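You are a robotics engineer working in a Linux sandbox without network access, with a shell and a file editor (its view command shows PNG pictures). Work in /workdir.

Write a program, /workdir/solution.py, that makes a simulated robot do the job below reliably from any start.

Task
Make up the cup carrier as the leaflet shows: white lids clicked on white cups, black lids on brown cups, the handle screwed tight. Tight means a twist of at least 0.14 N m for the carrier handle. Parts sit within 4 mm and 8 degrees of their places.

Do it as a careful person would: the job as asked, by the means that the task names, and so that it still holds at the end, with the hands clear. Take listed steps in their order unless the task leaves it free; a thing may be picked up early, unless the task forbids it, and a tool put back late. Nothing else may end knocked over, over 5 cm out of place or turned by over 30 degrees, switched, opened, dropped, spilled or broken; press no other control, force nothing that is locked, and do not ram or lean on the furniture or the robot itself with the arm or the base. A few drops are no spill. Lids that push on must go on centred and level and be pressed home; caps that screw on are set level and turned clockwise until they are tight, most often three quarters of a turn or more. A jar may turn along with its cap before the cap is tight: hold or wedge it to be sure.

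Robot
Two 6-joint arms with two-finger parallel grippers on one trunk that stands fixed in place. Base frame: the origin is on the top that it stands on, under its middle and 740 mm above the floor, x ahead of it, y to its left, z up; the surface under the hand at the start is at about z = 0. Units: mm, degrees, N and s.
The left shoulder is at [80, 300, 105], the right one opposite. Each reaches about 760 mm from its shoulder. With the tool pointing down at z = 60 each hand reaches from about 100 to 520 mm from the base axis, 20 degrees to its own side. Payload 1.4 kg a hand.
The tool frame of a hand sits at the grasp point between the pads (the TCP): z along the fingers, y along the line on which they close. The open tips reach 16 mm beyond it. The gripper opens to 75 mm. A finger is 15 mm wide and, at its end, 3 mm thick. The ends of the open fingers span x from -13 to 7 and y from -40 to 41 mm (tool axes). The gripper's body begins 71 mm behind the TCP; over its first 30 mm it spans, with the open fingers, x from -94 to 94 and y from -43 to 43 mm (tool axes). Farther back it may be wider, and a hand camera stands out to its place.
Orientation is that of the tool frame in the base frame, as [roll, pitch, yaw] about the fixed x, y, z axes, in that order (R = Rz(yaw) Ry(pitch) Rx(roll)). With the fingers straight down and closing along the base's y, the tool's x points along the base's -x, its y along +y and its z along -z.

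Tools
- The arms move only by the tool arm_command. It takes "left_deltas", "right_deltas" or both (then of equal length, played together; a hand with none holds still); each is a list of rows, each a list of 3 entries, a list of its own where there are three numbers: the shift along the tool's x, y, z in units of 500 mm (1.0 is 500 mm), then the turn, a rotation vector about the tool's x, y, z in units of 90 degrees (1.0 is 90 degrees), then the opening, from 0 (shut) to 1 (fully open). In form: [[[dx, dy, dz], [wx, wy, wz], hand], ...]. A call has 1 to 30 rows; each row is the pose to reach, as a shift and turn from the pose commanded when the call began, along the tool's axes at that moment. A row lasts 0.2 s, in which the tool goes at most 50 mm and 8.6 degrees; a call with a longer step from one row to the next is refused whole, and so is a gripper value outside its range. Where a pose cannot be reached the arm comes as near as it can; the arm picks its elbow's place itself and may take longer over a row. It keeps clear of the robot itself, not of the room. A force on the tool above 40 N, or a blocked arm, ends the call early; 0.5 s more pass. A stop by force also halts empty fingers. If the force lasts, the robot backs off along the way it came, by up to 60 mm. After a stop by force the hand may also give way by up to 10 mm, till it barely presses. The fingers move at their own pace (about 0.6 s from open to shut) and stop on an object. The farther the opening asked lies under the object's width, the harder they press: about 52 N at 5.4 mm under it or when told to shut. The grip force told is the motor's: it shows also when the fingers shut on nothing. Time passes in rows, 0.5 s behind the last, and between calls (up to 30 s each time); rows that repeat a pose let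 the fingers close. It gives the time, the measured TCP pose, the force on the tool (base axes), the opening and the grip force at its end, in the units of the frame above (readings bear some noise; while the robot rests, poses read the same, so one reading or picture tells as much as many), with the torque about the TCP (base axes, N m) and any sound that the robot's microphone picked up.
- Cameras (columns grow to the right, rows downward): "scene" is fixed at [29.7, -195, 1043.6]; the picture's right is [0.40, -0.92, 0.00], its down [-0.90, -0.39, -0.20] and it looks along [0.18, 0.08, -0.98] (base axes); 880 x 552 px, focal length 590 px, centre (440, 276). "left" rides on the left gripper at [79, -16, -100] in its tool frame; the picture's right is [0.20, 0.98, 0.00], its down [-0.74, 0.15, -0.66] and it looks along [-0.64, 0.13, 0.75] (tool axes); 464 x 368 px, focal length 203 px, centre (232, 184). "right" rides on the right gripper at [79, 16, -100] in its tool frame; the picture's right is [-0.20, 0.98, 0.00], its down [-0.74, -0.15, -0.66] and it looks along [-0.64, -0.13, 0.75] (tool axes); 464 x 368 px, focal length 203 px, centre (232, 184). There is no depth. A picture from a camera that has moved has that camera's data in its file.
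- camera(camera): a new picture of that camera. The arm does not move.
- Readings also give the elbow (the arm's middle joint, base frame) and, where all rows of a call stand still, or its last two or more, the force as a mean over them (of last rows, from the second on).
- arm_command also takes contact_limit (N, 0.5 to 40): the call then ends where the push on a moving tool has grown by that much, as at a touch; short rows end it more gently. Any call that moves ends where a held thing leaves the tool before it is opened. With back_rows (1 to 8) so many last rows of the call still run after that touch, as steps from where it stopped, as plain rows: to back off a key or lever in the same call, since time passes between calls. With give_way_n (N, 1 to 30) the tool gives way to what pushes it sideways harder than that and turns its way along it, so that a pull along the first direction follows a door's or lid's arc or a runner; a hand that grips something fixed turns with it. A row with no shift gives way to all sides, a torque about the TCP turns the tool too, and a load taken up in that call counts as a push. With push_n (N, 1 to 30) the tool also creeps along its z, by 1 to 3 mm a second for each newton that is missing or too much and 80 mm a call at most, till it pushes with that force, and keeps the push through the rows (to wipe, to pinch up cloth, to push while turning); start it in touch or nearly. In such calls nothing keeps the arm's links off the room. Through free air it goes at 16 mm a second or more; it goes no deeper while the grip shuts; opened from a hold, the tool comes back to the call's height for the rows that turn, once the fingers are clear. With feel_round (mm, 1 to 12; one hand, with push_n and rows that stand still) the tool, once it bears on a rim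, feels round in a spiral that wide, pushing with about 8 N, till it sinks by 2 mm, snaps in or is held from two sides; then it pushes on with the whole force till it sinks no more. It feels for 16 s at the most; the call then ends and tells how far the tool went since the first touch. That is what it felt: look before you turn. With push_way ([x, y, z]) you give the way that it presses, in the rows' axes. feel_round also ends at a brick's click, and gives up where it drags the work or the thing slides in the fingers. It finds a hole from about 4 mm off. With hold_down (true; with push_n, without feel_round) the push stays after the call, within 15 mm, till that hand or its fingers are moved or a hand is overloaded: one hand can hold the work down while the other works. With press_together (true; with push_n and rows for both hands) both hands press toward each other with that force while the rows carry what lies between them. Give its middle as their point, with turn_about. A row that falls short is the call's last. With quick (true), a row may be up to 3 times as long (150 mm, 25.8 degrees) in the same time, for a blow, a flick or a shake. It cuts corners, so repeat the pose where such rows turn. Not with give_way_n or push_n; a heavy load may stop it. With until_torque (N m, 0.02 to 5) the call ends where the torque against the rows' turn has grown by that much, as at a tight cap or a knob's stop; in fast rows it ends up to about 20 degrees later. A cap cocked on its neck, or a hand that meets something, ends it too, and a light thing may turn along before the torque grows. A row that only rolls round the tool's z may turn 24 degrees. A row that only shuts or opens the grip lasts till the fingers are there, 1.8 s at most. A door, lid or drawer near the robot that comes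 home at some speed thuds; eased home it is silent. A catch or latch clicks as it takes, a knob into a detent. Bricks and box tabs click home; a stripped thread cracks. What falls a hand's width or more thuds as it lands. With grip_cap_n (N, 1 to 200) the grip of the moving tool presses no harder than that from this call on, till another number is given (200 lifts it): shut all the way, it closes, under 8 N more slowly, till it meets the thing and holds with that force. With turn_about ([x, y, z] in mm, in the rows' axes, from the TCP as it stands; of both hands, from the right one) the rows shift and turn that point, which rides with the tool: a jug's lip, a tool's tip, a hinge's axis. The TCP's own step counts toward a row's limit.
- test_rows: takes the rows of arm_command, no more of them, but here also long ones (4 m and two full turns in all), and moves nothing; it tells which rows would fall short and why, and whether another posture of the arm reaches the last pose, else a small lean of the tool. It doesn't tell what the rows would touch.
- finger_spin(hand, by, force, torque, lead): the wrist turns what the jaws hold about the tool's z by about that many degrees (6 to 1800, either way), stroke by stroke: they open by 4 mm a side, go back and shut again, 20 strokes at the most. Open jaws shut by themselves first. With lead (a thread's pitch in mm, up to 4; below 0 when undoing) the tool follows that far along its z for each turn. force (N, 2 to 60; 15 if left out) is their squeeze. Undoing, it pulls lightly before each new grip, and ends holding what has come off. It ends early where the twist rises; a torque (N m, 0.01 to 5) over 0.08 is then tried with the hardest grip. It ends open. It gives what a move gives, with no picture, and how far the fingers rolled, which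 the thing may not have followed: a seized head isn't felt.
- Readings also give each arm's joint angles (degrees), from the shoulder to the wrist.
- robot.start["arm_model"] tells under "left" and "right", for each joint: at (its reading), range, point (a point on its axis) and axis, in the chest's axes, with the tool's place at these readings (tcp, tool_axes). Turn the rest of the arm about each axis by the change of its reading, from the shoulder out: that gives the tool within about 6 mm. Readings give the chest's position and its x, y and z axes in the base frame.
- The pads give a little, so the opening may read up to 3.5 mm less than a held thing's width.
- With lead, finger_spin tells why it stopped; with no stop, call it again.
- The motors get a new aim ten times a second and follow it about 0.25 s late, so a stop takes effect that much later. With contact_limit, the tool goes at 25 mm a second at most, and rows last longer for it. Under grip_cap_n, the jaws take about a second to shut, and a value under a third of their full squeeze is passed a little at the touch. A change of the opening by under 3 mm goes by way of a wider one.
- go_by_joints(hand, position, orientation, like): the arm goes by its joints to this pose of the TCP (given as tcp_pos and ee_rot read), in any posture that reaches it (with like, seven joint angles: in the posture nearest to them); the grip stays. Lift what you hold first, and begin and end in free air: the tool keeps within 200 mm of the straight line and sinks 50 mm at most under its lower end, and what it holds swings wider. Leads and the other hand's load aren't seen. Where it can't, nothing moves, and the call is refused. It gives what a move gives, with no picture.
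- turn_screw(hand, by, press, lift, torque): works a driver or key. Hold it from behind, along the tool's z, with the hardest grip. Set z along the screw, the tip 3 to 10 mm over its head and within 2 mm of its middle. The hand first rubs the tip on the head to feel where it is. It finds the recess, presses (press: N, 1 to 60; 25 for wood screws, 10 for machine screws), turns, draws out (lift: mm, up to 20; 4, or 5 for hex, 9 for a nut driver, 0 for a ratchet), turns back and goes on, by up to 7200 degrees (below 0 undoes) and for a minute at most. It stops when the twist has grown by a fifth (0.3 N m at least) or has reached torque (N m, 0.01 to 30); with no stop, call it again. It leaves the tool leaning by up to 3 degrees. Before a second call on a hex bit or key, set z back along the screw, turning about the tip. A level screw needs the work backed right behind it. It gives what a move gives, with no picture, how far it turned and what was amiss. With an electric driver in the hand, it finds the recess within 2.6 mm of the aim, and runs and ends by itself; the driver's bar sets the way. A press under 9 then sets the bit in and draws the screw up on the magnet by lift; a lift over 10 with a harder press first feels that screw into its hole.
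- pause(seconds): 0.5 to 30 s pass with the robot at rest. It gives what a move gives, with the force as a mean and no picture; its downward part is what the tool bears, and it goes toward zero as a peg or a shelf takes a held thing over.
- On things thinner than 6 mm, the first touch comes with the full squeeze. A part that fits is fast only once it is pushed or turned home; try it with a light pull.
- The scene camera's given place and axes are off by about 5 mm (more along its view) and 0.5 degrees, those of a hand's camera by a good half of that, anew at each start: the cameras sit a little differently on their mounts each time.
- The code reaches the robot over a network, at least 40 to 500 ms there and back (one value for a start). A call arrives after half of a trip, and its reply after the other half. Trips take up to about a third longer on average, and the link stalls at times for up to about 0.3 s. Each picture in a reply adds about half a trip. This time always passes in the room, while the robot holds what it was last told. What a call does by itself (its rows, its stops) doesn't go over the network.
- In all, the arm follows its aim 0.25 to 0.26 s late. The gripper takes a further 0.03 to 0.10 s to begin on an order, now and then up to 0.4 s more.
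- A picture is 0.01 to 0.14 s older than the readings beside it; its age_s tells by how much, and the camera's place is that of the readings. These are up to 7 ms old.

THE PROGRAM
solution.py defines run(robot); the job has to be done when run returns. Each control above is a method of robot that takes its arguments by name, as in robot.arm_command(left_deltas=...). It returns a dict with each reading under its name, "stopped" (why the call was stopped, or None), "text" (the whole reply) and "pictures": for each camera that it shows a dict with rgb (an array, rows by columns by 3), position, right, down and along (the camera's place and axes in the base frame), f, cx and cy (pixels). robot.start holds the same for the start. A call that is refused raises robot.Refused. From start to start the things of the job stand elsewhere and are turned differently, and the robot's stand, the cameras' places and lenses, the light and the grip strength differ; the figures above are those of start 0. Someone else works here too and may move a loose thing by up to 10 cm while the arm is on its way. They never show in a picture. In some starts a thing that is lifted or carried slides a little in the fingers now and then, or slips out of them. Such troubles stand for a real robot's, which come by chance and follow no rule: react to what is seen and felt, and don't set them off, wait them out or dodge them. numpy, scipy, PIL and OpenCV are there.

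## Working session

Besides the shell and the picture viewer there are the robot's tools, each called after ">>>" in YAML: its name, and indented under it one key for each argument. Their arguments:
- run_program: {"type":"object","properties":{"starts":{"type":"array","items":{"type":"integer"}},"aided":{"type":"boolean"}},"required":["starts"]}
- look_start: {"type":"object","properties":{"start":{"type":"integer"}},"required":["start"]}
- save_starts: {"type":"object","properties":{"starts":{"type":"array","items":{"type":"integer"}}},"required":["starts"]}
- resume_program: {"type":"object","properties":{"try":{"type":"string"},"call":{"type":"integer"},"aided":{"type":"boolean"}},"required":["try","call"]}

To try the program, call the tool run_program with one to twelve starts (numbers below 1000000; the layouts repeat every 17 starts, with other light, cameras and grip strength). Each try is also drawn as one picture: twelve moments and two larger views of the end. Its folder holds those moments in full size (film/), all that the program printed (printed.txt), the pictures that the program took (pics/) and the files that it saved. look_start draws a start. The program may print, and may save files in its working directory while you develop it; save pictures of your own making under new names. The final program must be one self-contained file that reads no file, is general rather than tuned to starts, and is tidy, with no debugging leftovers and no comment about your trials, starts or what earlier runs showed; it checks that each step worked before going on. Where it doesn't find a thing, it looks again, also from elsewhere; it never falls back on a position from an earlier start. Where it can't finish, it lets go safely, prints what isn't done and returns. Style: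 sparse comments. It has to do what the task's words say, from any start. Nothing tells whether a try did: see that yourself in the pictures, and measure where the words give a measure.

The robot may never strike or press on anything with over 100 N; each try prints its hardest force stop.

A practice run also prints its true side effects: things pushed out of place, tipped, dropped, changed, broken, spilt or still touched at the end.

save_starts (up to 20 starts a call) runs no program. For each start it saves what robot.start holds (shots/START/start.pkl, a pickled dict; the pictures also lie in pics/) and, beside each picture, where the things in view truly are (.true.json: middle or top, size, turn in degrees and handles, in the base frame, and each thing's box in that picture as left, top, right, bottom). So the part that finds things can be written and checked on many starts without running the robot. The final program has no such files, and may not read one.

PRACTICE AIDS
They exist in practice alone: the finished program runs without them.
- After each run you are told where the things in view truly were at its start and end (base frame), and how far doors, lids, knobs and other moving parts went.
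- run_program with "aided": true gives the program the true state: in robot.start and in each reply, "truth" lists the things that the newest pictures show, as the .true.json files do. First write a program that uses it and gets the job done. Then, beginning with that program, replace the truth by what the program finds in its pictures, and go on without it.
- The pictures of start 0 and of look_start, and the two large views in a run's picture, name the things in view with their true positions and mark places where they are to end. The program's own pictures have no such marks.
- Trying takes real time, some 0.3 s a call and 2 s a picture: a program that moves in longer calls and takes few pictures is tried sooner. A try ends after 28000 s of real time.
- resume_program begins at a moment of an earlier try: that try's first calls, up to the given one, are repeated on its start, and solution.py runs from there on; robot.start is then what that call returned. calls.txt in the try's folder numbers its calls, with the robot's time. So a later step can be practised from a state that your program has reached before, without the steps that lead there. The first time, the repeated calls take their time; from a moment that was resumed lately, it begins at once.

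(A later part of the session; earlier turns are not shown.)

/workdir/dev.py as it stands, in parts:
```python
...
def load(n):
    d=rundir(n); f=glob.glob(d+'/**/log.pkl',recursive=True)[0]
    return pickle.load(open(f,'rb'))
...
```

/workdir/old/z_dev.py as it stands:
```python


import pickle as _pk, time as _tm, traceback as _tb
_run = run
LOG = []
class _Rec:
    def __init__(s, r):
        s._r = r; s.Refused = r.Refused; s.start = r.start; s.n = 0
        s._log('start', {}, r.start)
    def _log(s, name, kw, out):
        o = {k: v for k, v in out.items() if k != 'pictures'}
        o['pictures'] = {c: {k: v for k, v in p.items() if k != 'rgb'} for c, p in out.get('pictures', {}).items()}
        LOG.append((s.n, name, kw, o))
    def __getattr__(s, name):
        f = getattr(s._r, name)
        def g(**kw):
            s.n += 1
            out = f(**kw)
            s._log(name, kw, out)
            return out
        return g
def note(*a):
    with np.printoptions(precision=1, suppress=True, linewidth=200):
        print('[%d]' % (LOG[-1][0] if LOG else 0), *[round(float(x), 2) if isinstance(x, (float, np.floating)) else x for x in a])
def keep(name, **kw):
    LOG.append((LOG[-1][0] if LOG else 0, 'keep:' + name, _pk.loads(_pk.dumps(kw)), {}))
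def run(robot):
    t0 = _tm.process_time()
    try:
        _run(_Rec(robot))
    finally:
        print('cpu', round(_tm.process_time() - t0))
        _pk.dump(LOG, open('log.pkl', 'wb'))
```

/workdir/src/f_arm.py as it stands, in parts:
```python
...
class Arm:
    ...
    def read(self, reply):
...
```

```bash
cd /workdir; cat src/f_arm.py src/g_plan.py
```

```text
# ---------------------------------------------------------------- moving

TABLE = "table"
OPEN = 75.0
BACKLASH = np.array([0.16, 0, 0, 0, 0.04, 0.04])
STIFFNESS = np.array([80.0, 80.0, 80.0, 10.0, 10.0, 10.0])


class Setback(Exception):
    """A step did not work out; the job takes stock and tries again."""


def line(a, b, step=2.5):
    return np.linspace(a, b, 2 + int(np.abs(b - a).max() / step))


class Arm:
    def __init__(self, world, side):
        self.world, self.side = world, side
        self.chain = Chain(side, world.robot.start["arm_model"][side])
        world.belief.add(self.chain, self.chain.spread)
        self.q = self.chain.angles(world.robot.start[side + "_joint angles"])
        self.play = np.zeros(6)
        self.read(world.robot.start)
        self.aim = self.q.copy()
        self.opening = min(self.gap, OPEN)
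        self.friction = np.array([0.22, 0.5, 0.45, 0.35, 0.4, 0.4])
        self.sag = np.zeros(6)
        self.push = 0.0
        self.heard = ""
        self.held = self.hold = None
        self.calibrated = self.adrift = False

    @property
    def pose(self):
        return self.chain.tool(self.q + self.play)

    def sway(self):
        return [(self.chain.span, self.chain.sway(self.q + self.play, False))]

    def read(self, reply):
        R = Rotation.from_euler("xyz", reply[self.side + "_ee_rot"], degrees=True).as_matrix()
        q = self.chain.angles(reply[self.side + "_joint angles"])
        finer = self.chain.solve(pose(R, reply[self.side + "_tcp_pos"]), False)
        q = finer if np.abs(finer - q).max() < 0.5 else q
        keep = np.exp(-np.abs(q - self.q).max() / 15)
        self.world.belief.loosen(self.chain, self.chain.slop * np.sqrt(1 - keep ** 2), keep)
        self.play = np.clip(self.play - (q - self.q), -BACKLASH, BACKLASH)
        self.q, self.reply = q, reply
        self.gap = reply[self.side + "_opening"]
        self.force = np.array(reply.get(self.side + "_mean force", reply[self.side + "_force"]))
        self.torque = np.array(reply[self.side + "_torque"])

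    def send(self, aims, **options):
        """Plays joint aims as rows; returns why the robot stopped early, if it did."""
        poses = self.chain.tool(aims, False)
        for first in range(0, len(aims), 28):
            steps = inv(self.chain.tool(self.aim, False)) @ poses[first:first + 28]
            rows = [[(D[:3, 3] / 500).round(7).tolist(), (turn_of(D) / 90).round(7).tolist(), float(self.opening / OPEN)]
                    for D in steps]
            reply = self.world.robot.arm_command(**{self.side + "_deltas": rows}, **options)
            self.read(reply)
            self.aim = np.array(aims[first + len(rows) - 1], float)
            self.heard += str(reply.get("heard") or "")
            extra(reply); keep('stiff', aim=self.aim, q=self.q, f=self.force, t=self.torque, sag=self.sag, fr=self.friction)  # dev
            if reply["stopped"] or any("out of reach" in key for key in reply):
                self.aim, self.adrift = self.q + self.sag, True
                return reply["stopped"] or "out of reach"
        return None

    def give(self, q, push):
        """How far the soft joints must be overdriven for the tool to push straight down."""
        frames = self.chain.frames(q)
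        at = frames[-1][..., :3, 3]
        torques = [(F[..., :3, "xyz".index(a)] * np.cross(UP, at - F[..., :3, 3])).sum(-1) * push / 1000
                   for F, a in zip(frames, JOINT_AXES)]
        return np.degrees(np.stack(torques, -1) / STIFFNESS)

    def follow(self, path, speed=28.0, free=True, push=0.0, **options):
        """Goes along joint postures, easing in and out and leading each joint by its friction."""
        path = np.vstack([line(a, b, 1.0) for a, b in zip([self.q, *path], path)])
        T = self.chain.tool(path, False)
        turn = np.degrees(norm(np.diff(T[:, :3, :3], axis=0).reshape(-1, 9)) / np.sqrt(2))
        run = np.r_[0, np.cumsum(np.maximum(norm(np.diff(T[:, :3, 3], axis=0)), 6 * turn) + 1e-6)]
        t = np.linspace(0, 1, 3 + int(1.3 * run[-1] / speed))
        at = run[-1] * (0.2 * t + 0.8 * (3 * t ** 2 - 2 * t ** 3))
        qs = np.array([np.interp(at, run, joint) for joint in path.T]).T
        lead = np.clip(np.diff(qs, axis=0) / 0.03, -1, 1)
        aims = qs[1:] + self.sag + lead * self.friction + self.give(qs[1:], self.push + t[1:] * (push - self.push))
        self.push = push
        aims = np.clip(aims, self.chain.low - [0, 0, 4, 0, 0, 0] + 0.1, self.chain.high - 0.1)
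        stopped = self.send(np.vstack([line(self.aim, aims[0])[1:-1], aims, aims[-1], aims[-1]]), **options)
        if stopped and free:
            raise Setback(f"the {self.side} arm stopped: {stopped}")
        if free:
            miss = np.clip(path[-1] - self.q, -1, 1)
            self.sag = np.clip(self.sag + 0.35 * miss, -2, 2)
            self.friction = np.clip(self.friction + 0.15 * miss * lead[-1], 0.05, 1.5)
        return stopped

    def straight(self, goal, start=None):
        """Postures along the straight way to a tool pose."""
        start = self.pose if start is None else start
        count = 2 + int(max(norm(goal[:3, 3] - start[:3, 3]) / 8, norm(turn_of(inv(start) @ goal)) / 4))
        return self.chain.solve(np.array([blend(start, goal, t) for t in np.linspace(0, 1, count)[1:]]))

    def glide(self, goal, speed=12.0, **options):
        path = self.straight(goal)
        if self.chain.slack(path).min() < -2:
            raise Setback(f"the {self.side} arm cannot reach that far")
        return self.follow(path - np.clip(self.play - (path - self.q), -BACKLASH, BACKLASH), speed, **options)

    def ease(self):
        self.follow([self.q], free=False)

    def rise(self, height):
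        """Goes straight up as far as the wrist allows, and the rest of the way from the shoulder."""
        path = np.vstack([self.q, self.straight(shifted(self.pose, height * UP))])
        count = np.argmin(np.r_[True, self.chain.slack(path[1:]) > 0.5, False])
        rest = height * (len(path) - count) / (len(path) - 1) / norm(self.pose[:2, 3] - self.chain.foot[:2])
        self.follow([*path[1:count], path[count - 1] - [0, np.degrees(rest), 0, 0, 0, 0]], 12)

    def off(self, goal, point):
        return apply(goal, point) - apply(self.pose, point)

    def settle(self, goal, point=(0, 0, 10), within=0.8):
        for _ in range(6):
            if norm(self.off(goal, point)) < within and norm(turn_of(inv(goal) @ self.pose)) < 1.2:
                return
            self.glide(goal)

    def grip(self, opening, force=200):
        self.opening = float(np.clip(opening, 0, OPEN))
        self.send([self.aim] * 2, grip_cap_n=force)
        for _ in range(4):
            before = self.gap
            if abs(self.gap - self.opening) < 1:
                return
            self.send([self.aim] * 2)
            if abs(self.gap - before) < 0.5:
                return

    def balls(self, q, gap):
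        """Balls that cover the fingers, the rest of the hand, the links, and what is held."""
        frames = self.chain.frames(q)
        camera = CAMERA_BALLS * [1, self.chain.signs[0], 1, 1]
        links = np.concatenate([moved(frames[k], balls) for k, balls in LINK_BALLS.items()], -2)
        load = np.zeros((0, 4))
        if self.held:
            points = self.held.shape.points[::4]
            points = apply(self.held.state, np.vstack([points, np.outer(np.linspace(0, 1, 7), self.held.shape.middle)]))
            load = np.c_[points, np.ones(len(points))]
        return (moved(frames[-1], np.vstack(both_fingers(FINGER_BALLS, gap))),
                moved(frames[-1], np.vstack([PALM_BALLS, camera])), links, moved(frames[-1], load))

    def clearance(self, qs, gap=None, touching=()):
        """The least room around the arm at each posture; fingers and load may meet what is `touching`."""
        fingers, hand, links, load = self.balls(np.atleast_2d(qs), self.gap if gap is None else gap)
        balls = np.concatenate([hand + [0, 0, 0, 3], links[:, :-2] + [0, 0, 0, 6], fingers, load], 1)
        body = balls.shape[1] - fingers.shape[1] - load.shape[1]
        room = balls[..., 2] - balls[..., 3]
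        room[:, body:body + fingers.shape[1]] -= self.world.unknown_height()
        if TABLE in touching:
            room[:, body:] += 60 * (room[:, body:] > -0.3)
        room = np.minimum(room, 60)
        for thing in self.world.things + self.world.fixed:
            if thing is self.held:
                continue
            some = balls[:, :body] if thing in touching else balls
            p = apply(inv(thing.pose), some[..., :3])
            for solid in thing.shape.solids:
                near = np.nonzero(norm(p - solid.middle) - some[..., 3] < solid.radius + 60)
                spare = 6 if thing.shape in (LEAFLET, WALL, MAST) else 0
                room[near] = np.minimum(room[near], solid.distance(p[near]) - some[..., 3][near] - spare)
        other = next(arm for arm in self.world.arms.values() if arm is not self)
        theirs = np.vstack(other.balls(other.q, other.gap)[1:3])[None] + [0, 0, 0, 25]
        wrist = len(LINK_BALLS[3])
        pairs = ((balls[:, :body + 40:2], theirs), (np.concatenate([hand[:, -4:], fingers[:, ::5]], 1), links[:, wrist:]))
        gaps = [(norm(a[:, :, None, :3] - b[:, None, :, :3]) - a[:, :, None, 3] - b[:, None, :, 3]).min((1, 2))
                for a, b in pairs]
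        return np.min([room.min(1), *gaps], axis=0)

    def rate(self, tools, gap, touching=(), lift=0.0):
        """How easily the arm takes each tool pose and those above it; minus infinity if it can't."""
        slack, room = np.full((2, len(tools)), 99.0)
        for height in dict.fromkeys((lift, lift / 2, 0.0)):
            q = self.chain.solve(shifted(tools, height * UP))
            slack = np.minimum(slack, self.chain.slack(q) + 2 * (height > 0))
            fit = (slack > 3) & (room > 3)
            if fit.any():
                room[fit] = np.minimum(room[fit], self.clearance(q[fit], gap, touching))
        score = -40 / np.maximum(slack, 1) - 60 / np.maximum(room, 1) - (q[:, 4] / 40) ** 2 - (q[:, 5] / 70) ** 2
        return np.where((slack > 3) & (room > 3), score, -np.inf)

    def route(self, goal):
        """Postures by which to reach another one through free air, or None."""
        ends = np.array([self.q, goal])
        ends_room, ends_at = self.clearance(ends), self.chain.tool(ends)[:, :3, 3]
        rng = np.random.default_rng(0)

        def clear(a, b, margin):
            qs = line(a, b, 2.0)
            away = norm(self.chain.tool(qs)[:, None, :3, 3] - ends_at)
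            return (self.clearance(qs) >= np.minimum(margin, (ends_room - 2 + 0.15 * away).min(1))).all()

        def raised(q, by, scatter=0.0):
            q = q + by * np.array([0, -1, -0.15, 0.4, 0, 0]) + scatter * rng.normal(size=6) * [1, 0.6, 0.8, 1, 1, 2]
            return np.clip(q, self.chain.low + 2, self.chain.high - 2)

        for margin in (28, 16, 8):
            options = [[]] + [[raised(q, by) for q in ends] for by in (6, 12, 20, 30, 45)]
            options += [[raised(q, rng.uniform(5, 45), 12) for q in ends] for _ in range(40)]
            for vias in options:
                path = [self.q, *vias, goal]
                if all(clear(a, b, margin) for a, b in zip(path, path[1:])):
                    return path[1:]
        return None

    def travel(self, goal):
        path = self.route(goal)
        if path is None:
            raise Setback(f"the {self.side} arm finds no free way")
        for q in path:
            self.anchor()
            self.follow([q])

    def anchor(self):
        """After a stop the robot's own aim is unknown; a move to a stated pose makes it known again."""
        if self.adrift and self.clearance(self.q)[0] > 15 and self.chain.slack(self.q) > 1:
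            T = self.chain.tool(self.q, False)
            try:
                reply = self.world.robot.go_by_joints(
                    hand=self.side, position=T[:3, 3].tolist(), like=self.reply[self.side + "_joint angles"],
                    orientation=Rotation.from_matrix(T[:3, :3]).as_euler("xyz", degrees=True).tolist())
            except self.world.robot.Refused as e:
                note("anchor refused", e)  # dev
                return
            self.aim, self.adrift = self.q, False
            self.read(reply)


# ---------------------------------------------------------------- choosing grasps

HOVER = 50.0
SPINS = pose(rot("z", np.arange(0.0, 360, 15)))
BAR_PAD = np.array([-1.0, 0, 4])


def leaning(azimuth, lean, pad, at):
    """Tool poses that close level, lean towards an azimuth and have a point of the pads at a place."""
    R = rot("z", azimuth) @ rot("y", 180 - np.asarray(lean))
    return pose(R, at - R @ pad)


class Grip:
    """A way to hold a thing: the tool's pose in its frame."""

    def __init__(self, height, pad, spin, lean, width, force):
        T = leaning(spin, lean, pad, height * UP)
        self.tool = shifted(T, max(0, 1.2 - apply(T, FINGER_TIP)[:, 2].min()) * UP)
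        self.lean, self.width, self.force = lean, width, force
        self.opening = min(width + 30, OPEN)
        self.cost = abs(lean - 10) / 10 + spin / 45


def grips(shape):
    for lean in range(-90, 91, 5):
        if shape is CUP:
            yield Grip(55.5, (-1, 0, 1), 0, lean, 54, 7)
        elif shape is HANDLE:
            yield Grip(BAR_HEIGHT, BAR_PAD, 0, lean, 20, 200)
            yield Grip(BAR_HEIGHT, (0, 0, 10.5), 90, lean, 56, 200)
        elif abs(lean) < 50:
            yield Grip(4, (0, 0, 13), 0, lean, 60, 20)


class Place:
    """Where a thing is to go: a spot on another thing, or a pose on the table."""

    def __init__(self, base, spot, lift=HOVER, turns=SPINS):
        self.base, self.spot, self.lift, self.turns = base, spot, lift, turns

    @property
    def at(self):
        return apply(self.base.pose, self.spot) if self.base else self.spot


class Plan:
    """The best way for an arm to take a thing to a place, if there is one."""

    def __init__(self, arm, thing, place, start=None):
        self.arm, self.thing, self.place, self.score = arm, thing, place, -np.inf
        in_hand = arm.held is thing and start is None
        start = thing.pose if start is None else start
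        spins = SPINS[::12]
        if thing.shape is not HANDLE:
            spins = pose(rot("z", heading(start[2]))) @ (SPINS if start[2, 2] > 0.9 else spins)
        goals = shifted(place.turns, place.at)
        for grip in [arm.hold] if in_hand else sorted(grips(thing.shape), key=lambda g: g.cost):
            if -grip.cost - 4 < self.score:
                break
            take = np.zeros(1) if in_hand else arm.rate(start @ spins @ grip.tool, grip.opening, (thing, TABLE), HOVER)
            if take.max() - grip.cost <= self.score:
                continue
            give = arm.rate(goals @ (inv(thing.state) if in_hand else grip.tool), min(grip.width + 14, OPEN),
                            (thing, TABLE, place.base), place.lift)
            if thing.shape is HANDLE and place.base:
                give = np.minimum(give, np.roll(give, 2))
            if take.max() + give.max() - grip.cost > self.score:
                self.score, self.grip = take.max() + give.max() - grip.cost, grip
                self.hold, self.goal = spins[take.argmax()] @ grip.tool, goals[give.argmax()]
                self.facing = self.goal @ (inv(thing.state) if in_hand else grip.tool)

    def __bool__(self):
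        return bool(np.isfinite(self.score))

    def tool(self, height):
        """The tool pose that has the thing, as it now lies in the hand, so far over its place."""
        held = self.thing.state
        tool = pose(aligning((self.facing @ held)[:3, 2], self.goal[:3, 2])) @ self.facing
        return shifted(tool, self.place.at + height * UP - (tool @ held)[:3, 3])


def best_of(plans):
    return max(plans, key=lambda plan: plan.score, default=None)
```

```bash
cd /workdir; cat src/h_job.py
```

```text
# ---------------------------------------------------------------- looking about and handling

REST = np.array([0.0, -15, 97, 86, 0, 0])


class Worker:
    def __init__(self, robot):
        self.world = World(robot)
        self.main, self.helper = self.world.arms["right"], self.world.arms["left"]

    @property
    def carrier(self):
        return self.world.all(CARRIER)[0]

    def get_clear(self, arm):
        """Draws the hand back from the leaflet if it is beside it, then up."""
        hand = np.vstack(arm.balls(arm.q, arm.gap)[:2])[:, :3]
        if any(t.distance(hand).min() < 90 for t in self.world.fixed if t.shape is LEAFLET):
            out = (arm.pose[:3, 3] - arm.chain.foot) * [1, 1, 0]
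            arm.glide(shifted(arm.pose, -unit(out) * np.clip(norm(out) - 180, 0, 110)))
        if arm.pose[2, 3] < 160:
            arm.follow([arm.q - [0, 8, 0, 0, 0, 0]], 12)

    def rest(self, arm, outward=0):
        for yaw in (outward, outward / 2, 0, -12, -24, -36):
            q = (REST - [yaw, 0, 0, 0, 0, 0]) * arm.chain.signs
            if arm.clearance(q)[0] > 25:
                if np.abs(q - arm.q).max() > 3:
                    arm.travel(q)
                return

    def make_room_for(self, arm):
        self.rest(*((self.helper, 0) if arm is self.main else (self.main, 75)))

    def sweep(self, arm, lean=0):
        """Pictures from the hand as it swings over the table."""
        views = []
        for k, yaw in enumerate(range(-85, 112, 28)):
            q = (REST + [yaw, 0, 0, -lean, 8 * (-1) ** k, 15 * (-1) ** (k // 2)]) * arm.chain.signs
            if arm.clearance(q)[0] > 25 and arm.route(q):
                arm.travel(q)
                views.append(self.world.look(arm.side))
        return views

    def take_stock(self):
        """Looks the whole table over, from more and more places, until every part is found."""
        world = self.world
        for thing in world.things:
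            thing.credit = min(thing.credit, 0)
        views, world.searching = [], True
        for arm, lean in ((self.main, 0), (self.main, 18), (self.helper, 0)):
            self.make_room_for(arm)
            self.rest(arm, 75 * (arm is self.main))
            views.append(world.look("scene"))
            if not world.all(CARRIER) or self.carrier.verdict != "seen":
                world.find_carrier(views[-1])
            views += self.sweep(arm, lean)
            if not world.all(CARRIER) or self.carrier.credit < 0:
                any(world.find_carrier(view) for view in views[::-1])
            for thing in [t for t in world.things if t.credit < 0 and t.shape is not CARRIER]:
                world.forget(thing)
            world.discover(views)
            if set(world.lacking()) <= {BLOCK}:
                break
        world.searching = False
        if not world.all(CARRIER):
            raise Setback("the carrier is not to be seen")

    def inspect(self, arm, point, turn=0.0, lean=10, distance=90):
        """Looks at a point from near by, turned by about so much from the arm's own direction."""
        options = np.array(list(itertools.product(range(-120, 121, 15), range(-10, 51, 10), (0, 25, 60))))
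        tools = leaning(heading(point - arm.chain.foot) + options[:, 0], options[:, 1], (10, 0, distance), point)
        tools = shifted(tools, -options[:, 2:] * tools[:, :3, 2])
        score = arm.rate(tools, arm.gap, lift=-18) - np.abs(options - [turn, lean, 0]) @ [0.1, 0.1, 0.04]
        if np.isfinite(score.max()):
            arm.travel(arm.chain.solve(tools[score.argmax()]))
        return self.world.look(arm.side)

    def calibrate(self, arm):
        if not arm.calibrated:
            for turn, lean, distance in ((90, 10, 120), (45, 30, 70), (0, 0, 80), (-45, 30, 110), (-90, 10, 80)):
                self.inspect(arm, self.carrier.middle, turn * arm.chain.signs[0], lean, distance)
            arm.calibrated = True

    def sight(self, arm, thing=None):
        """Looks from the hand; what it holds and what it makes for must be as expected."""
        checked = [t for t in (arm.held, thing) if t]
        self.world.look(arm.side, checked)
        for t in self.world.things:
            if t.credit < -1 or t.verdict == "gone" or (t in checked and t.verdict == "missed"):
                raise Setback(f"a {t.shape.name} is not where it was")

    def pick(self, plan):
        arm, thing, grip = plan.arm, plan.thing, plan.grip
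        note("PICK", arm.side, thing.shape.name, thing.colour, thing.at, thing.lean, "lean", grip.lean, plan.score)  # dev
        if arm.held is thing:
            return
        self.calibrate(arm)
        arm.opening = grip.opening
        arm.travel(arm.chain.solve(shifted(thing.pose @ plan.hold, HOVER * UP)))
        self.sight(arm, thing)
        for height in (28, 6):
            arm.glide(shifted(thing.pose @ plan.hold, height * UP))
            self.sight(arm, thing)
        arm.settle(thing.pose @ plan.hold)
        self.close_on(arm, thing, grip.width, grip.force)
        arm.hold = grip
        arm.glide(shifted(arm.pose, HOVER * UP))
        self.sight(arm)
        note("  in hand", (thing.state @ plan.hold)[:3, 3], turn_of(thing.state @ plan.hold), arm.gap)  # dev

    def close_on(self, arm, thing, width, force):
        arm.grip(0, force)
        if not width - 12 < arm.gap < width + 5:
            arm.grip(OPEN)
            raise Setback(f"the fingers missed the {thing.shape.name}")
        across = arm.pose[:3, 1]
        centred = shifted(thing.pose, across * (across @ (arm.pose[:3, 3] - thing.middle)))
        self.world.put(thing, centred, arm, (1, 0.5, 1, 1.5, 2, 1.5))
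        arm.held = thing

    def bring(self, plan, last):
        """Takes the held thing to just over its place, correcting by sight on the way down."""
        arm, place = plan.arm, plan.place
        arm.travel(arm.chain.solve(plan.tool(place.lift)))
        for height in (0.7 * place.lift, last + 4):
            self.sight(arm, place.base)
            arm.glide(plan.tool(height))
        self.sight(arm, place.base)
        arm.settle(plan.tool(last), plan.thing.state[:3, 3])

    def release(self, arm, base):
        thing = arm.held
        arm.ease()
        arm.grip(arm.gap + 6, 5)
        arm.grip(arm.hold.width + 14)
        self.world.put(thing, thing.pose, base, (1, 1, 1, 1.5, 1.5, 1.5))
        arm.held = None
        arm.rise(35)
        self.sight(arm, thing)

    def set_down(self, plan):
        self.pick(plan)
        self.bring(plan, 3)
        plan.arm.glide(plan.tool(-0.5), free=False)
        self.release(plan.arm, None)

    def free_places(self, thing):
        """Clear places on the table for a thing, those nearest to it and to the main arm first."""
        spots = np.c_[grid(45), np.zeros(len(grid(45)))]
        others = [t for t in self.world.things + self.world.fixed if t is not thing]
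        reach = norm(spots - self.main.chain.foot)
        order = np.argsort(norm(spots - thing.middle) + np.abs(reach - 330))
        lying = thing.shape is HANDLE and thing.lean > 45
        for spot in spots[order[(reach[order] < 560) & (self.world.inside_table(spots[order, :2]) > 60)]]:
            for T in [resting(HANDLE, 88.2, heading(spot - self.main.chain.foot) + a) for a in (0, 180, 30, 150, -30, 210)] \
                    if lying else [pose()]:
                points = apply(T, thing.shape.points[::4]) + spot
                if min(t.distance(points).min() for t in others) > 35 and self.world.inside_table(points[:, :2]).min() > 40:
                    yield Place(None, spot + T[:3, 3], turns=pose(T[None, :3, :3]) if lying else SPINS)

    def relay(self, arm, thing, goal):
        """Moves a thing to a clear place from which the main arm can take it to its goal."""
        found = []
        for place in itertools.islice(self.free_places(thing), 40):
            first = Plan(arm, thing, place)
            second = first and Plan(self.main, thing, goal, shifted(first.goal, 0))
            if second:
                first.score += second.score
                found.append(first)
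                if len(found) == 5:
                    break
        if found:
            self.set_down(best_of(found))
        return bool(found)

    def drag(self, arm, thing):
        """Slides a flat thing that lies beyond grasping nearer, under the shut fingertips."""
        points = apply(thing.pose, thing.shape.points[::4])
        others = [t for t in self.world.things + self.world.fixed if t is not thing]
        out = (thing.middle - arm.chain.foot) * [1, 1, 0]
        top = np.r_[thing.middle[:2], points[:, 2].max()] - 6 * unit(out)
        leans, rolls = np.array(list(itertools.product(range(35, 76, 5), range(-100, 101, 25)))).T
        R = rot("z", heading(out)) @ rot("y", 180 - leans) @ rot("z", rolls)
        tips = np.vstack(both_fingers(FINGER_TIP[:4], 0)) @ np.swapaxes(R, 1, 2)
        tools = pose(R, top - tips[range(len(R)), tips[..., 2].argmin(1)])
        start = arm.rate(tools, 0, (thing,), 40)
        ways = [-length * rot("z", side) @ unit(out) for length in (50, 80, 110) for side in range(-60, 61, 15)]
        for way in sorted(ways, key=lambda w: norm(out + w)) if norm(out) > 540 else ():
            swept = np.vstack([points + share * way for share in (0.25, 0.5, 0.75, 1)])
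            if min(t.distance(swept).min() for t in others) < 15 or self.world.inside_table(swept[:, :2]).min() < 10:
                continue
            score = start + sum(arm.rate(shifted(tools, share * way), 0, (thing,), 40) for share in (0.5, 1))
            if np.isfinite(score.max()):
                touch = inv(thing.pose) @ tools[score.argmax()]
                note("DRAG", thing.at, way, leans[score.argmax()], rolls[score.argmax()])  # dev
                arm.grip(0, 15)
                arm.travel(arm.chain.solve(shifted(thing.pose @ touch, 40 * UP)))
                for height in (12, 0):
                    self.sight(arm, thing)
                    arm.glide(shifted(thing.pose @ touch, height * UP), free=height > 0)
                arm.follow([arm.q], free=False, push=2.5)
                arm.glide(shifted(arm.pose, way), 6, free=False, push=2.5)
                self.world.put(thing, shifted(thing.pose, way), None, (8, 8, 0.15, 0.15, 0.15, 10))
                arm.rise(40)
                arm.grip(OPEN)
                self.sight(arm, thing)
                return True
        return False


# ---------------------------------------------------------------- the job

LID_SEAT = CUP_HEIGHT - 5
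THREAD_START, THREAD_END = STUD_TOP - 6, STUD_TOP - 9
TIGHT = 0.21


class Job(Worker):
    def __init__(self, robot):
        super().__init__(robot)
        self.clicked = set()
        self.twists = []
        self.tight = False

    def places(self):
        """Each place to fill, in the leaflet's order, with the shape and colour that belong there."""
        wells = [(Place(self.carrier, at + CARRIER_FLOOR * UP, 45), CUP, colour)
                 for at, colour in sorted(WELLS, key=lambda well: well[1] != "white")]
        rims = [(Place(self.occupant(place, CUP), LID_SEAT * UP, 40), WHITE_LID if colour == "white" else BLACK_LID, None)
                for place, _, colour in wells]
        return wells + rims + [(Place(self.carrier, THREAD_START * UP, 36), HANDLE, None)]

    def occupant(self, place, shape):
        return next((t for t in self.world.all(shape) if place.base and t.parent is place.base
                     and norm(t.state[:2, 3] - place.spot[:2]) < 15), None)

    def filled(self, place, shape, colour):
        thing = self.occupant(place, shape)
        if not thing or thing.lean > 5 or colour not in (None, thing.colour):
            return False
        off = thing.state[:3, 3] - place.spot
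        if shape is HANDLE:
            return self.tight
        return norm(off[:2]) < 3.5 and off[2] < 3 and (shape is CUP or thing in self.clicked)

    def open_places(self):
        return [entry for entry in self.places() if not self.filled(*entry)]

    def step(self):
        """Fits the next part, or moves something so that it can be fitted."""
        place, shape, colour = self.open_places()[0]
        there = self.occupant(place, shape)
        if there and shape is HANDLE:
            return self.tighten(self.main, there)
        parts = [there] if there else [t for t in self.world.all(shape)
                                       if colour in (None, t.colour) and not isinstance(t.parent, Thing)]
        if not parts:
            raise Setback(f"a {shape.name} is missing")
        fit = {CUP: self.seat_cup, HANDLE: self.set_handle}.get(shape, self.click_lid)
        for arm in sorted((self.main, self.helper), key=lambda a: not a.held):
            self.make_room_for(arm)
            plan = best_of(Plan(arm, t, place) for t in parts if arm.held in (None, t) and not self.covering(t))
            if plan:
                self.pick(plan)
                return fit(plan)
            if arm.held:
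                return self.put_aside(arm)
            if any(self.make_way(arm, t, place) for t in parts):
                return None
        raise Setback(f"there is no way to take the {shape.name}")

    def covering(self, thing):
        """What lies on a thing."""
        above = apply(thing.pose, thing.shape.points[::2]) + 5 * UP
        return [t for t in self.world.things if t is not thing and t.parent is None and thing.parent is None
                and t.lean > 10 and t.middle[2] > thing.middle[2] and t.distance(above).min() < 2]

    def make_way(self, arm, thing, place):
        stud = self.places()[-1][0]
        blocking = self.covering(thing)
        if not blocking:
            if self.relay(arm, thing, place) or (thing.middle[2] < 20 and self.drag(arm, thing)):
                return True
            blocking = [t for t in self.world.things if t is not thing and t.parent is None
                        and t.shape not in (CARRIER, BLOCK) and norm((t.middle - thing.middle)[:2]) < 130]
        return any(self.relay(arm, t, stud if t.shape is HANDLE else Place(self.carrier, 90 * UP, 10))
                   for t in sorted(blocking, key=lambda t: norm(t.at - thing.at) - t.middle[2]))

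    def put_aside(self, arm):
        plans = (Plan(arm, arm.held, place) for place in self.free_places(arm.held))
        plan = next((plan for plan in plans if plan), None)
        if not plan:
            raise Setback(f"there is nowhere to put the {arm.held.shape.name} down")
        self.set_down(plan)

    def seat_cup(self, plan):
        self.bring(plan, 3)
        plan.arm.glide(plan.tool(-0.5), free=False)
        self.release(plan.arm, self.carrier)
        note("  seated", plan.thing.state[:3, 3] - plan.place.spot, plan.thing.lean)  # dev

    def click_lid(self, plan):
        arm, lid = plan.arm, plan.thing
        self.bring(plan, 7)
        arm.heard = ""
        for push in (0, 4, 8, 13):
            arm.glide(plan.tool(0), 4, free=False, push=push)
            if push and arm.heard:
                break
        if not any(word in arm.heard for word in ("snap", "click")):
            arm.ease()
            arm.rise(25)
            raise Setback("the lid did not click")
        self.clicked.add(lid)
        self.release(arm, plan.place.base)
        note("  clicked", push, lid.state[:3, 3] - plan.place.spot, lid.lean)  # dev

    def set_handle(self, plan):
        arm, handle = plan.arm, plan.thing
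        self.bring(plan, 8)
        for aside in [0 * UP, 0 * UP, *circle(1.8, n=6)]:
            arm.settle(shifted(plan.tool(8), aside), handle.state[:3, 3], 0.6)
            arm.glide(shifted(plan.tool(-1), aside), 4, free=False)
            self.sight(arm, self.carrier)
            note("  on stud", handle.at - plan.place.at, handle.lean, arm.force)  # dev
            if (handle.at - plan.place.at)[2] < 2.5 and norm((handle.at - plan.place.at)[:2]) < 3:
                self.twists = []
                return self.stroke(arm, handle)
            arm.glide(plan.tool(11))
        raise Setback("the handle does not go onto its stud")

    def stroke(self, arm, handle):
        """Turns the held handle clockwise as far as the wrist goes, pressing the carrier down so that it stays put."""
        start, axis = arm.pose, self.carrier.at
        angles = np.arange(0.0, 181, 4)
        able = np.isfinite(arm.rate(about(axis, rot("z", -angles)) @ start, OPEN, (handle, self.carrier)))
        end = angles[np.argmin(np.r_[True, able[1:], False]) - 1]
        arm.follow([arm.q], free=False, push=10)
        angle = rise = firm = 0
        while angle < end and firm < 2:
            angle = min(end, angle + (14 if rise < 0.06 else 3))
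            arm.glide(about(axis, rot("z", -angle)) @ start, 20, free=False, push=10)
            self.twists.append(arm.torque[2])
            rise = arm.torque[2] - (np.percentile(self.twists, 40) if len(self.twists) > 12 else 0.08)
            firm = firm + 1 if rise > TIGHT else 0
        note("  stroke", angle, (np.array(self.twists[-8:]) * 1000).astype(int), arm.force, handle.at - self.carrier.at)  # dev
        arm.ease()
        arm.grip(OPEN)
        arm.held = None
        self.world.put(handle, handle.pose, self.carrier, (0.4, 0.4, 0.6, 0.5, 0.5, 2))
        self.tight = firm >= 2
        if self.tight:
            arm.rise(30)
        self.sight(arm, handle)

    def tighten(self, arm, handle):
        """Takes a new grip on the handle, as far anticlockwise as the wrist goes, and turns it on."""
        self.make_room_for(arm)
        facing = heading(self.carrier.at - arm.chain.foot)
        first = facing + 135 - (facing + 135 - heading(handle.pose[:, 0])) % 90
        options = []
        for lean in range(0, 46, 5):
            score = arm.rate(leaning(first - np.arange(0, 300, 10), lean, BAR_PAD, handle.middle), OPEN, (handle,))
            for k in (0, 9):
                length = np.argmin(np.r_[np.isfinite(score[k:k + 19]), False])
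                options.append((length - abs(lean - 10) / 10, first - 10 * k, lean))
        length, azimuth, lean = max(options)
        if length < 2:
            raise Setback("the handle cannot be turned from here")
        if norm(apply(arm.pose, BAR_PAD) - handle.middle) < 15:
            now = facing + wrap(heading(arm.pose[:, 1]) - 90 - facing), np.degrees(np.arcsin(-arm.pose[2, 0]))
            path = arm.chain.solve(leaning(*np.linspace(now, (azimuth, lean), 30).T, BAR_PAD, handle.middle))
            if arm.chain.slack(path).min() < 0 or arm.clearance(path, OPEN, (handle,)).min() < 2:
                arm.rise(30)
                return self.rest(arm)
            arm.follow(path)
        else:
            arm.opening = OPEN
            arm.travel(arm.chain.solve(leaning(azimuth, lean, BAR_PAD, handle.middle)) - [0, 9, 0, 0, 0, 0])
            self.sight(arm, handle)
            arm.follow([arm.chain.solve(leaning(azimuth, lean, BAR_PAD, handle.middle))], 12)
        self.sight(arm, handle)
        azimuth += wrap(heading(handle.pose[:, 0]) - azimuth, 90)
        arm.settle(leaning(azimuth, lean, BAR_PAD, np.r_[self.carrier.at[:2], handle.middle[2]]))
        self.close_on(arm, handle, 20 if abs(wrap(heading(handle.pose[:, 0]) - azimuth, 180)) < 45 else 56, 200)
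        return self.stroke(arm, handle)

    def recover(self):
        for arm in self.world.arms.values():
            if arm.held:
                self.world.look(arm.side, [arm.held], only=True)
                if arm.gap < arm.hold.width - 12 or arm.held.verdict == "gone":
                    self.world.forget(arm.held)
                    arm.held = None
                    arm.grip(OPEN)
            if arm.clearance(arm.q)[0] < 20:
                arm.rise(40)
        self.take_stock()

    def do(self):
        world = self.world
        world.find_room(world.picture("scene"))
        for arm in world.arms.values():
            self.get_clear(arm)
            self.rest(arm)
        if world.find_carrier(world.picture("scene")):
            self.main, self.helper = sorted(world.arms.values(), key=lambda a: norm(a.chain.foot - self.carrier.at))
        setbacks, troubled = 0, True
        for _ in range(90):
            try:
                if troubled:
                    self.recover()
                    troubled = False
                if not self.open_places():
                    self.rest(self.main)
                    return
                self.step()
            except Setback as setback:
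                print("Looking again:", setback)
                note("SETBACK", [(t.shape.name, t.verdict, t.credit) for t in world.things if t.verdict in ("gone", "missed")])  # dev
                setbacks, troubled = setbacks + 1, True
                if setbacks > MAX_SETBACKS:
                    return


MAX_SETBACKS = 4


def run(robot):
    job = Job(robot)
    job.do()
    print("Not done:", [shape.name for _, shape, _ in job.open_places()])
```

```bash
cd /workdir; cat src/y_dev.py src/z_dev.py ov.py dev.py; ls runs shots tmp
```

```text
VERBOSE = False
SAVE = True
def extra(reply):
    for k, v in reply.items():
        if k in ('t', 'text', 'truth', 'pictures') or k.startswith('chest') or 'allow a turn' in k: continue
        if k.split('_', 1)[-1] in ('tcp_pos', 'ee_rot', 'force', 'mean force', 'torque', 'opening', 'grasp_force', 'joint angles', 'elbow'): continue
        if v: note('  !!', k, ':', v)
def overlay(world, view, k=2):
    im = cv2.resize(view.rgb.astype(np.uint8), None, fx=k, fy=k, interpolation=cv2.INTER_CUBIC)
    for t in world.things + getattr(view, 'also', []):
        pts = world.visible(view, t)[0]
        col = {'seen': (255, 0, 255), 'hidden': (0, 120, 255)}.get(t.verdict, (255, 0, 0))
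        for u in view.project(apply(t.pose, pts))[::2]:
            x, y = np.round((u + .5) * k - 1).astype(int); im[y:y+2, x:x+2] = col
    return im
def draw(world, view):
    if SAVE:
        view.n = getattr(view, 'n', LOG[-1][0])
        cv2.imwrite('ov%04d.jpg' % view.n, overlay(world, view, 2 if view.size[0] < 500 else 1)[..., ::-1], [cv2.IMWRITE_JPEG_QUALITY, 92])
def truth(world, *things):
    tr = next((o['truth'] for _, n, _, o in LOG[::-1] if o.get('truth') and n == 'camera'), None)
    car = next((t for _, n, _, o in LOG[::-1] for t in (o.get('truth') or []) if t['name'] == 'cup carrier'), None)
    if not tr or not car: return
    off = np.r_[np.array(car['centre'][:2]) - world.all(CARRIER)[0].at[:2], 0]
    for th in things:
        c = apply(th.pose, [0, 0, {'handle': 55, 'cup': 28.5, 'lid': 8.5}.get(th.shape.name, 10)]) + off
        t = min(tr, key=lambda x: norm(np.array(x['centre']) - c) + 999 * (th.shape.name not in x['name']))
        note('   truth', t['name'], t['centre'], 'mine-true', c - t['centre'], {k: v for k, v in t.items() if k not in ('name', 'centre', 'size', 'box', 'boxes')})


import pickle as _pk, time as _tm, traceback as _tb
_run = run
LOG = []
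_OUT = open('notes.txt', 'w')
class _Rec:
    def __init__(s, r):
        s._r = r; s.Refused = r.Refused; s.start = r.start; s.n = 0
        s._log('start', {}, r.start)
    def _log(s, name, kw, out):
        o = {k: v for k, v in out.items() if k != 'pictures'}
        o['pictures'] = {c: {k: v for k, v in p.items() if k != 'rgb'} for c, p in out.get('pictures', {}).items()}
        LOG.append((s.n, name, kw, o))
    def __getattr__(s, name):
        f = getattr(s._r, name)
        def g(**kw):
            s.n += 1
            out = f(**kw)
            s._log(name, kw, out)
            return out
        return g
def note(*a):
    with np.printoptions(precision=1, suppress=True, linewidth=200):
        print('[%d]' % (LOG[-1][0] if LOG else 0), *[round(float(x), 2) if isinstance(x, (float, np.floating)) else x for x in a], file=_OUT, flush=True)
def keep(name, **kw):
    LOG.append((LOG[-1][0] if LOG else 0, 'keep:' + name, _pk.loads(_pk.dumps(kw)), {}))
def run(robot):
    t0 = _tm.process_time()
    try:
        _run(_Rec(robot))
    finally:
        print('cpu', round(_tm.process_time() - t0))
        _pk.dump(LOG, open('log.pkl', 'wb'))
import sys
exec(open('/workdir/dev.py').read())
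d=glob.glob(f'/workdir/runs/{int(sys.argv[1]):03d}_*')[0]
fs=sorted(glob.glob(d+'/ov*.jpg'));ns=[int(f[-8:-4]) for f in fs]
if len(sys.argv)==2: print(ns);sys.exit()
k=float(os.environ.get('K',.6));pick=[]
for a in sys.argv[2:]:
    if '-' in a: lo,hi=map(int,a.split('-'));pick+=[n for n in ns if lo<=n<=hi]
    else: pick.append(min(ns,key=lambda n:abs(n-int(a))))
ims=[]
for n in pick:
    im=cv2.imread(fs[ns.index(n)])[...,::-1]
    if im.shape[0]==736: im=im[:540][::-1,::-1]
    ims.append(label(cv2.resize(np.ascontiguousarray(im),None,fx=k,fy=k,interpolation=cv2.INTER_AREA),n))
sheet(ims,max(1,int(1700/(928*k))))
import pickle,glob,os,sys
import numpy as np, cv2
np.set_printoptions(precision=2,suppress=True,linewidth=180)
def rundir(n): return glob.glob(f'/workdir/runs/{int(n):03d}_*')[0] if isinstance(n,int) else f'/workdir/runs/{int(n[0]):03d}_start{n[1]}'
def load(n):
    d=rundir(n); f=glob.glob(d+'/**/log.pkl',recursive=True)[0]
    return pickle.load(open(f,'rb'))
def shots(n,cam=None):
    d=rundir(n); L=load(n); last=None; out=[]; files={c:sorted(glob.glob(f'{d}/pics/*_{c}.png'),key=lambda f:int(os.path.basename(f).split('_')[0])) for c in ('scene','left','right')}
    for i,name,kw,o in L:
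        if 't' in o: last=o
        for c,p in o.get('pictures',{}).items():
            if cam and c!=cam: continue
            p=dict(p); p['rgb']=cv2.imread(files[c].pop(0))[...,::-1].copy(); p['n']=i;p['cam']=c;p['read']=last;p['truth']=o.get('truth')
            out.append(p)
    return out
def sheet(ims,cols,path='/workdir/tmp/a.png'):
    h=max(i.shape[0] for i in ims);w=max(i.shape[1] for i in ims);cols=min(cols,len(ims))
    S=np.zeros((h*((len(ims)+cols-1)//cols),w*cols,3),np.uint8)
    for k,i in enumerate(ims): S[(k//cols)*h:(k//cols)*h+i.shape[0],(k%cols)*w:(k%cols)*w+i.shape[1]]=i
    cv2.imwrite(path,S[...,::-1])
def label(im,t):
    cv2.putText(im,str(t),(4,16),cv2.FONT_HERSHEY_SIMPLEX,.55,(0,0,0),3);cv2.putText(im,str(t),(4,16),cv2.FONT_HERSHEY_SIMPLEX,.55,(255,255,0),1);return im
runs:
002_start0
003_start10
004_start10
005_start14
005_start7
005_start8
006_start8
007_start8
008_start8
009_start0
010_start0
011_start0
012_start0

shots:
0
1
10
11
12
13
14
15
16
17
18
19
2
3
4
5
6
7
8
9

tmp:
a.png
ba2.py
e1.py
e2.py
e3.py
fing.py
g1.py
g2.py
g3.py
g4.py
g5.py
h1.py
k.py
k2.py
k3.py
k4.py
k5.py
lib0.py
m0.png
m1.png
m2.png
off.py
poses.pkl
prof.py
room0.pkl
room1.pkl
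room10.pkl
room11.pkl
room12.pkl
room13.pkl
room14.pkl
room15.pkl
room16.pkl
room2.pkl
room3.pkl
room4.pkl
room5.pkl
room6.pkl
room7.pkl
room8.pkl
room9.pkl
s1.py
s2.py
sq.py
v1.py
```

```bash
cd /workdir; cat runs/012_start0/notes.txt | cut -c1-220 | head -70; python3 ov.py 12; cat tmp/sq.py | head -40
```

```text
[1] leaflet [506.6  79.3   0. ] -47.0 0.97
[6] carrier [ 252.5 -157.5    0. ] 63.25 0.99
[22]   found [('cup', 0, 0.93), ('lid', 0, 0.51)] [111.  -66.6  32. ]
[22]   found [('lid', 0, 0.93), ('lid', 180, 0.85)] [ 291.6 -405.9    7. ]
[22]   found [('cup', 0, 0.92), ('lid', 0, 0.56)] [45.9 90.2 32. ]
[22]   found [('block', 0, 0.83), ('cup', 82, 0.51)] [ 583.2 -389.7   10. ]
[22]   found [('lid', 0, 0.94), ('lid', 180, 0.75)] [ 485.3 -457.4    7. ]
[22]   found [('lid', 0, 0.92), ('lid', 180, 0.7)] [ 427.7 -260.1    7. ]
[22]   found [('lid', 0, 0.95), ('lid', 180, 0.75)] [ 598.5 -263.7    7. ]
[22]   found [('handle', 0, 0.8), ('handle', 88, 0.18)] [ 495.6 -164.9  100. ]
[22]   found [('cup', 0, 0.68), ('cup', 180, 0.26)] [343.5 -14.1  32. ]
[22]   found [('cup', 0, 0.7), ('lid', 0, 0.41)] [427.6 -88.3  32. ]
[22] PICK right cup white [425.  -88.4  -0. ] 0.01 lean 15 -6.94
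[46]   in hand [0.  0.4 0.7] [-0.6  0.2  0.1] 48.9
[50] SETBACK [('cup', 'missed', 1)]
[69]   forget cup [ 123.3 -112.5  154.2]
[107] SETBACK [('cup', 'missed', 0)]
[161] SETBACK [('cup', 'missed', 0)]
[215] SETBACK [('cup', 'missed', 0)]
[269] SETBACK [('cup', 'missed', 0)]
[8, 10, 12, 14, 16, 18, 20, 22, 24, 26, 28, 30, 32, 35, 37, 39, 46, 50, 51, 55, 57, 59, 61, 63, 65, 67, 69, 72, 74, 76, 78, 80, 82, 84, 86, 89, 94, 99, 101, 103, 105, 108, 109, 111, 113, 115, 117, 119, 121, 123, 126, 128, 130, 132, 134, 136, 138, 140, 143, 148, 153, 155, 157, 159, 162, 163, 165, 167, 169, 171, 173, 175, 177, 180, 182, 184, 186, 188, 190, 192, 194, 197, 202, 207, 209, 211, 213, 216, 217, 219, 221, 223, 225, 227, 229, 231, 234, 236, 238, 240, 242, 244, 246, 248, 251, 256, 261, 263, 265, 267]
exec(open('tmp/off.py').read().split("if __name__")[0])
from scipy.optimize import least_squares
for run,ns,lean in (((12,0),(46,50,63),15),((8,8),(42,45,47),10)):
    S={s['n']:s for s in shots(run,'right')};L=load(run);r=Fake();r.start=L[0][3];r.start['pictures']={s['cam']:s for s in shots(run)[:3]}
    w=World(r);a=w.arms['right'];v=w.picture('right');w.see_fingers(v,a)
    for n in ns:
        v=View(S[n],v.table);v.pose=a.chain.links[6];gap=S[n]['read']['right_opening']
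        T0=inv(Grip(55.5,(-1,0,0),0,lean,54,7).tool)
        def model(p):
            sol=[]
            for s in CUP.solids:
                P=s.points.copy();h=P[:,2]/57;P[:,0]*=1+p[6]*h+p[8]*(1-h);P[:,1]*=1+p[7]*h+p[9]*(1-h);sol.append(P)
            return sol,pose(turned(p[3:6]),p[:3])@T0
        p=np.zeros(10);p[7]=p[9]=gap/54-1
        for wd in (8,6,4,3,2,2):
            sol,T=model(p);pts,nr,col=v.outline(Shape('c',[Solid(P,'paper') for P in sol],(0,0,0)),T);uv=v.project(apply(T,pts));off,st=v.edges(uv,nr,'paper',wd)
            tg=(uv*nr).sum(1)+off;sup=lambda p:np.array([(v.project(apply(model(p)[1],P))@nr.T).max(0) for P in model(p)[0]]);k=np.abs(sup(p)-(uv*nr).sum(1)).argmin(0)
            p=least_squares(lambda p:np.r_[(sup(p)[k,range(len(k))]-tg)*ramp(st,.08,.3),p[:6]/[1,.5,1,1,1,1],p[[6,8]]/.1],p,loss='cauchy',f_scale=.7).x
        print(gap,round(gap/54-1,3),p[:6],p[6:].round(3),np.percentile(abs(off),[50,80]))
```

View /workdir/start0/pics/000_scene.png

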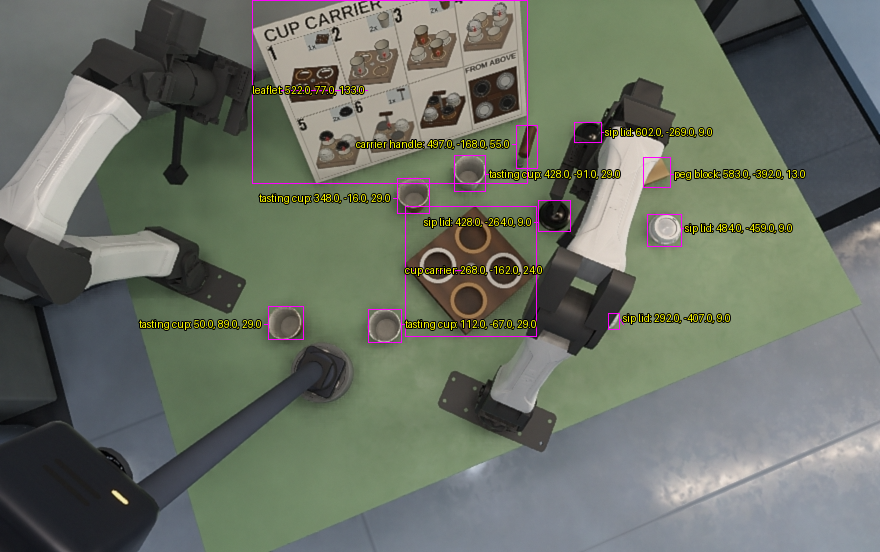

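```bash
cd /workdir; K=.6 python3 ov.py 12 39 46 50; python3 - <<'E'
exec(open('dev.py').read())
L=load(12)
for n,name,kw,o in L[:130]:
    if name=='arm_command' and 38<n<62: print(n,len(kw['right_deltas']) if 'right_deltas' in kw else 'L',{k:v for k,v in kw.items() if 'deltas' not in k},o['t'],o['right_opening'],o['right_grasp_force'])
E
```

```text
40 4 {} 95.7 74.9 0.0
41 4 {} 97.3 74.9 0.0
42 4 {} 98.8 74.9 0.1
43 2 {'grip_cap_n': 7} 101.6 48.9 4.2
44 2 {} 102.8 48.9 4.3
45 9 {} 105.4 48.9 4.6
47 6 {} 108.0 48.9 4.5
48 13 {} 111.4 48.9 4.8
49 5 {} 113.2 48.9 4.2
52 8 {} 117.1 48.9 4.0
53 28 {} 123.5 44.6 10.2
54 9 {} 126.1 44.5 8.5
56 11 {} 129.9 44.5 9.4
58 13 {} 133.9 44.5 8.3
60 20 {} 139.4 44.5 8.4
```

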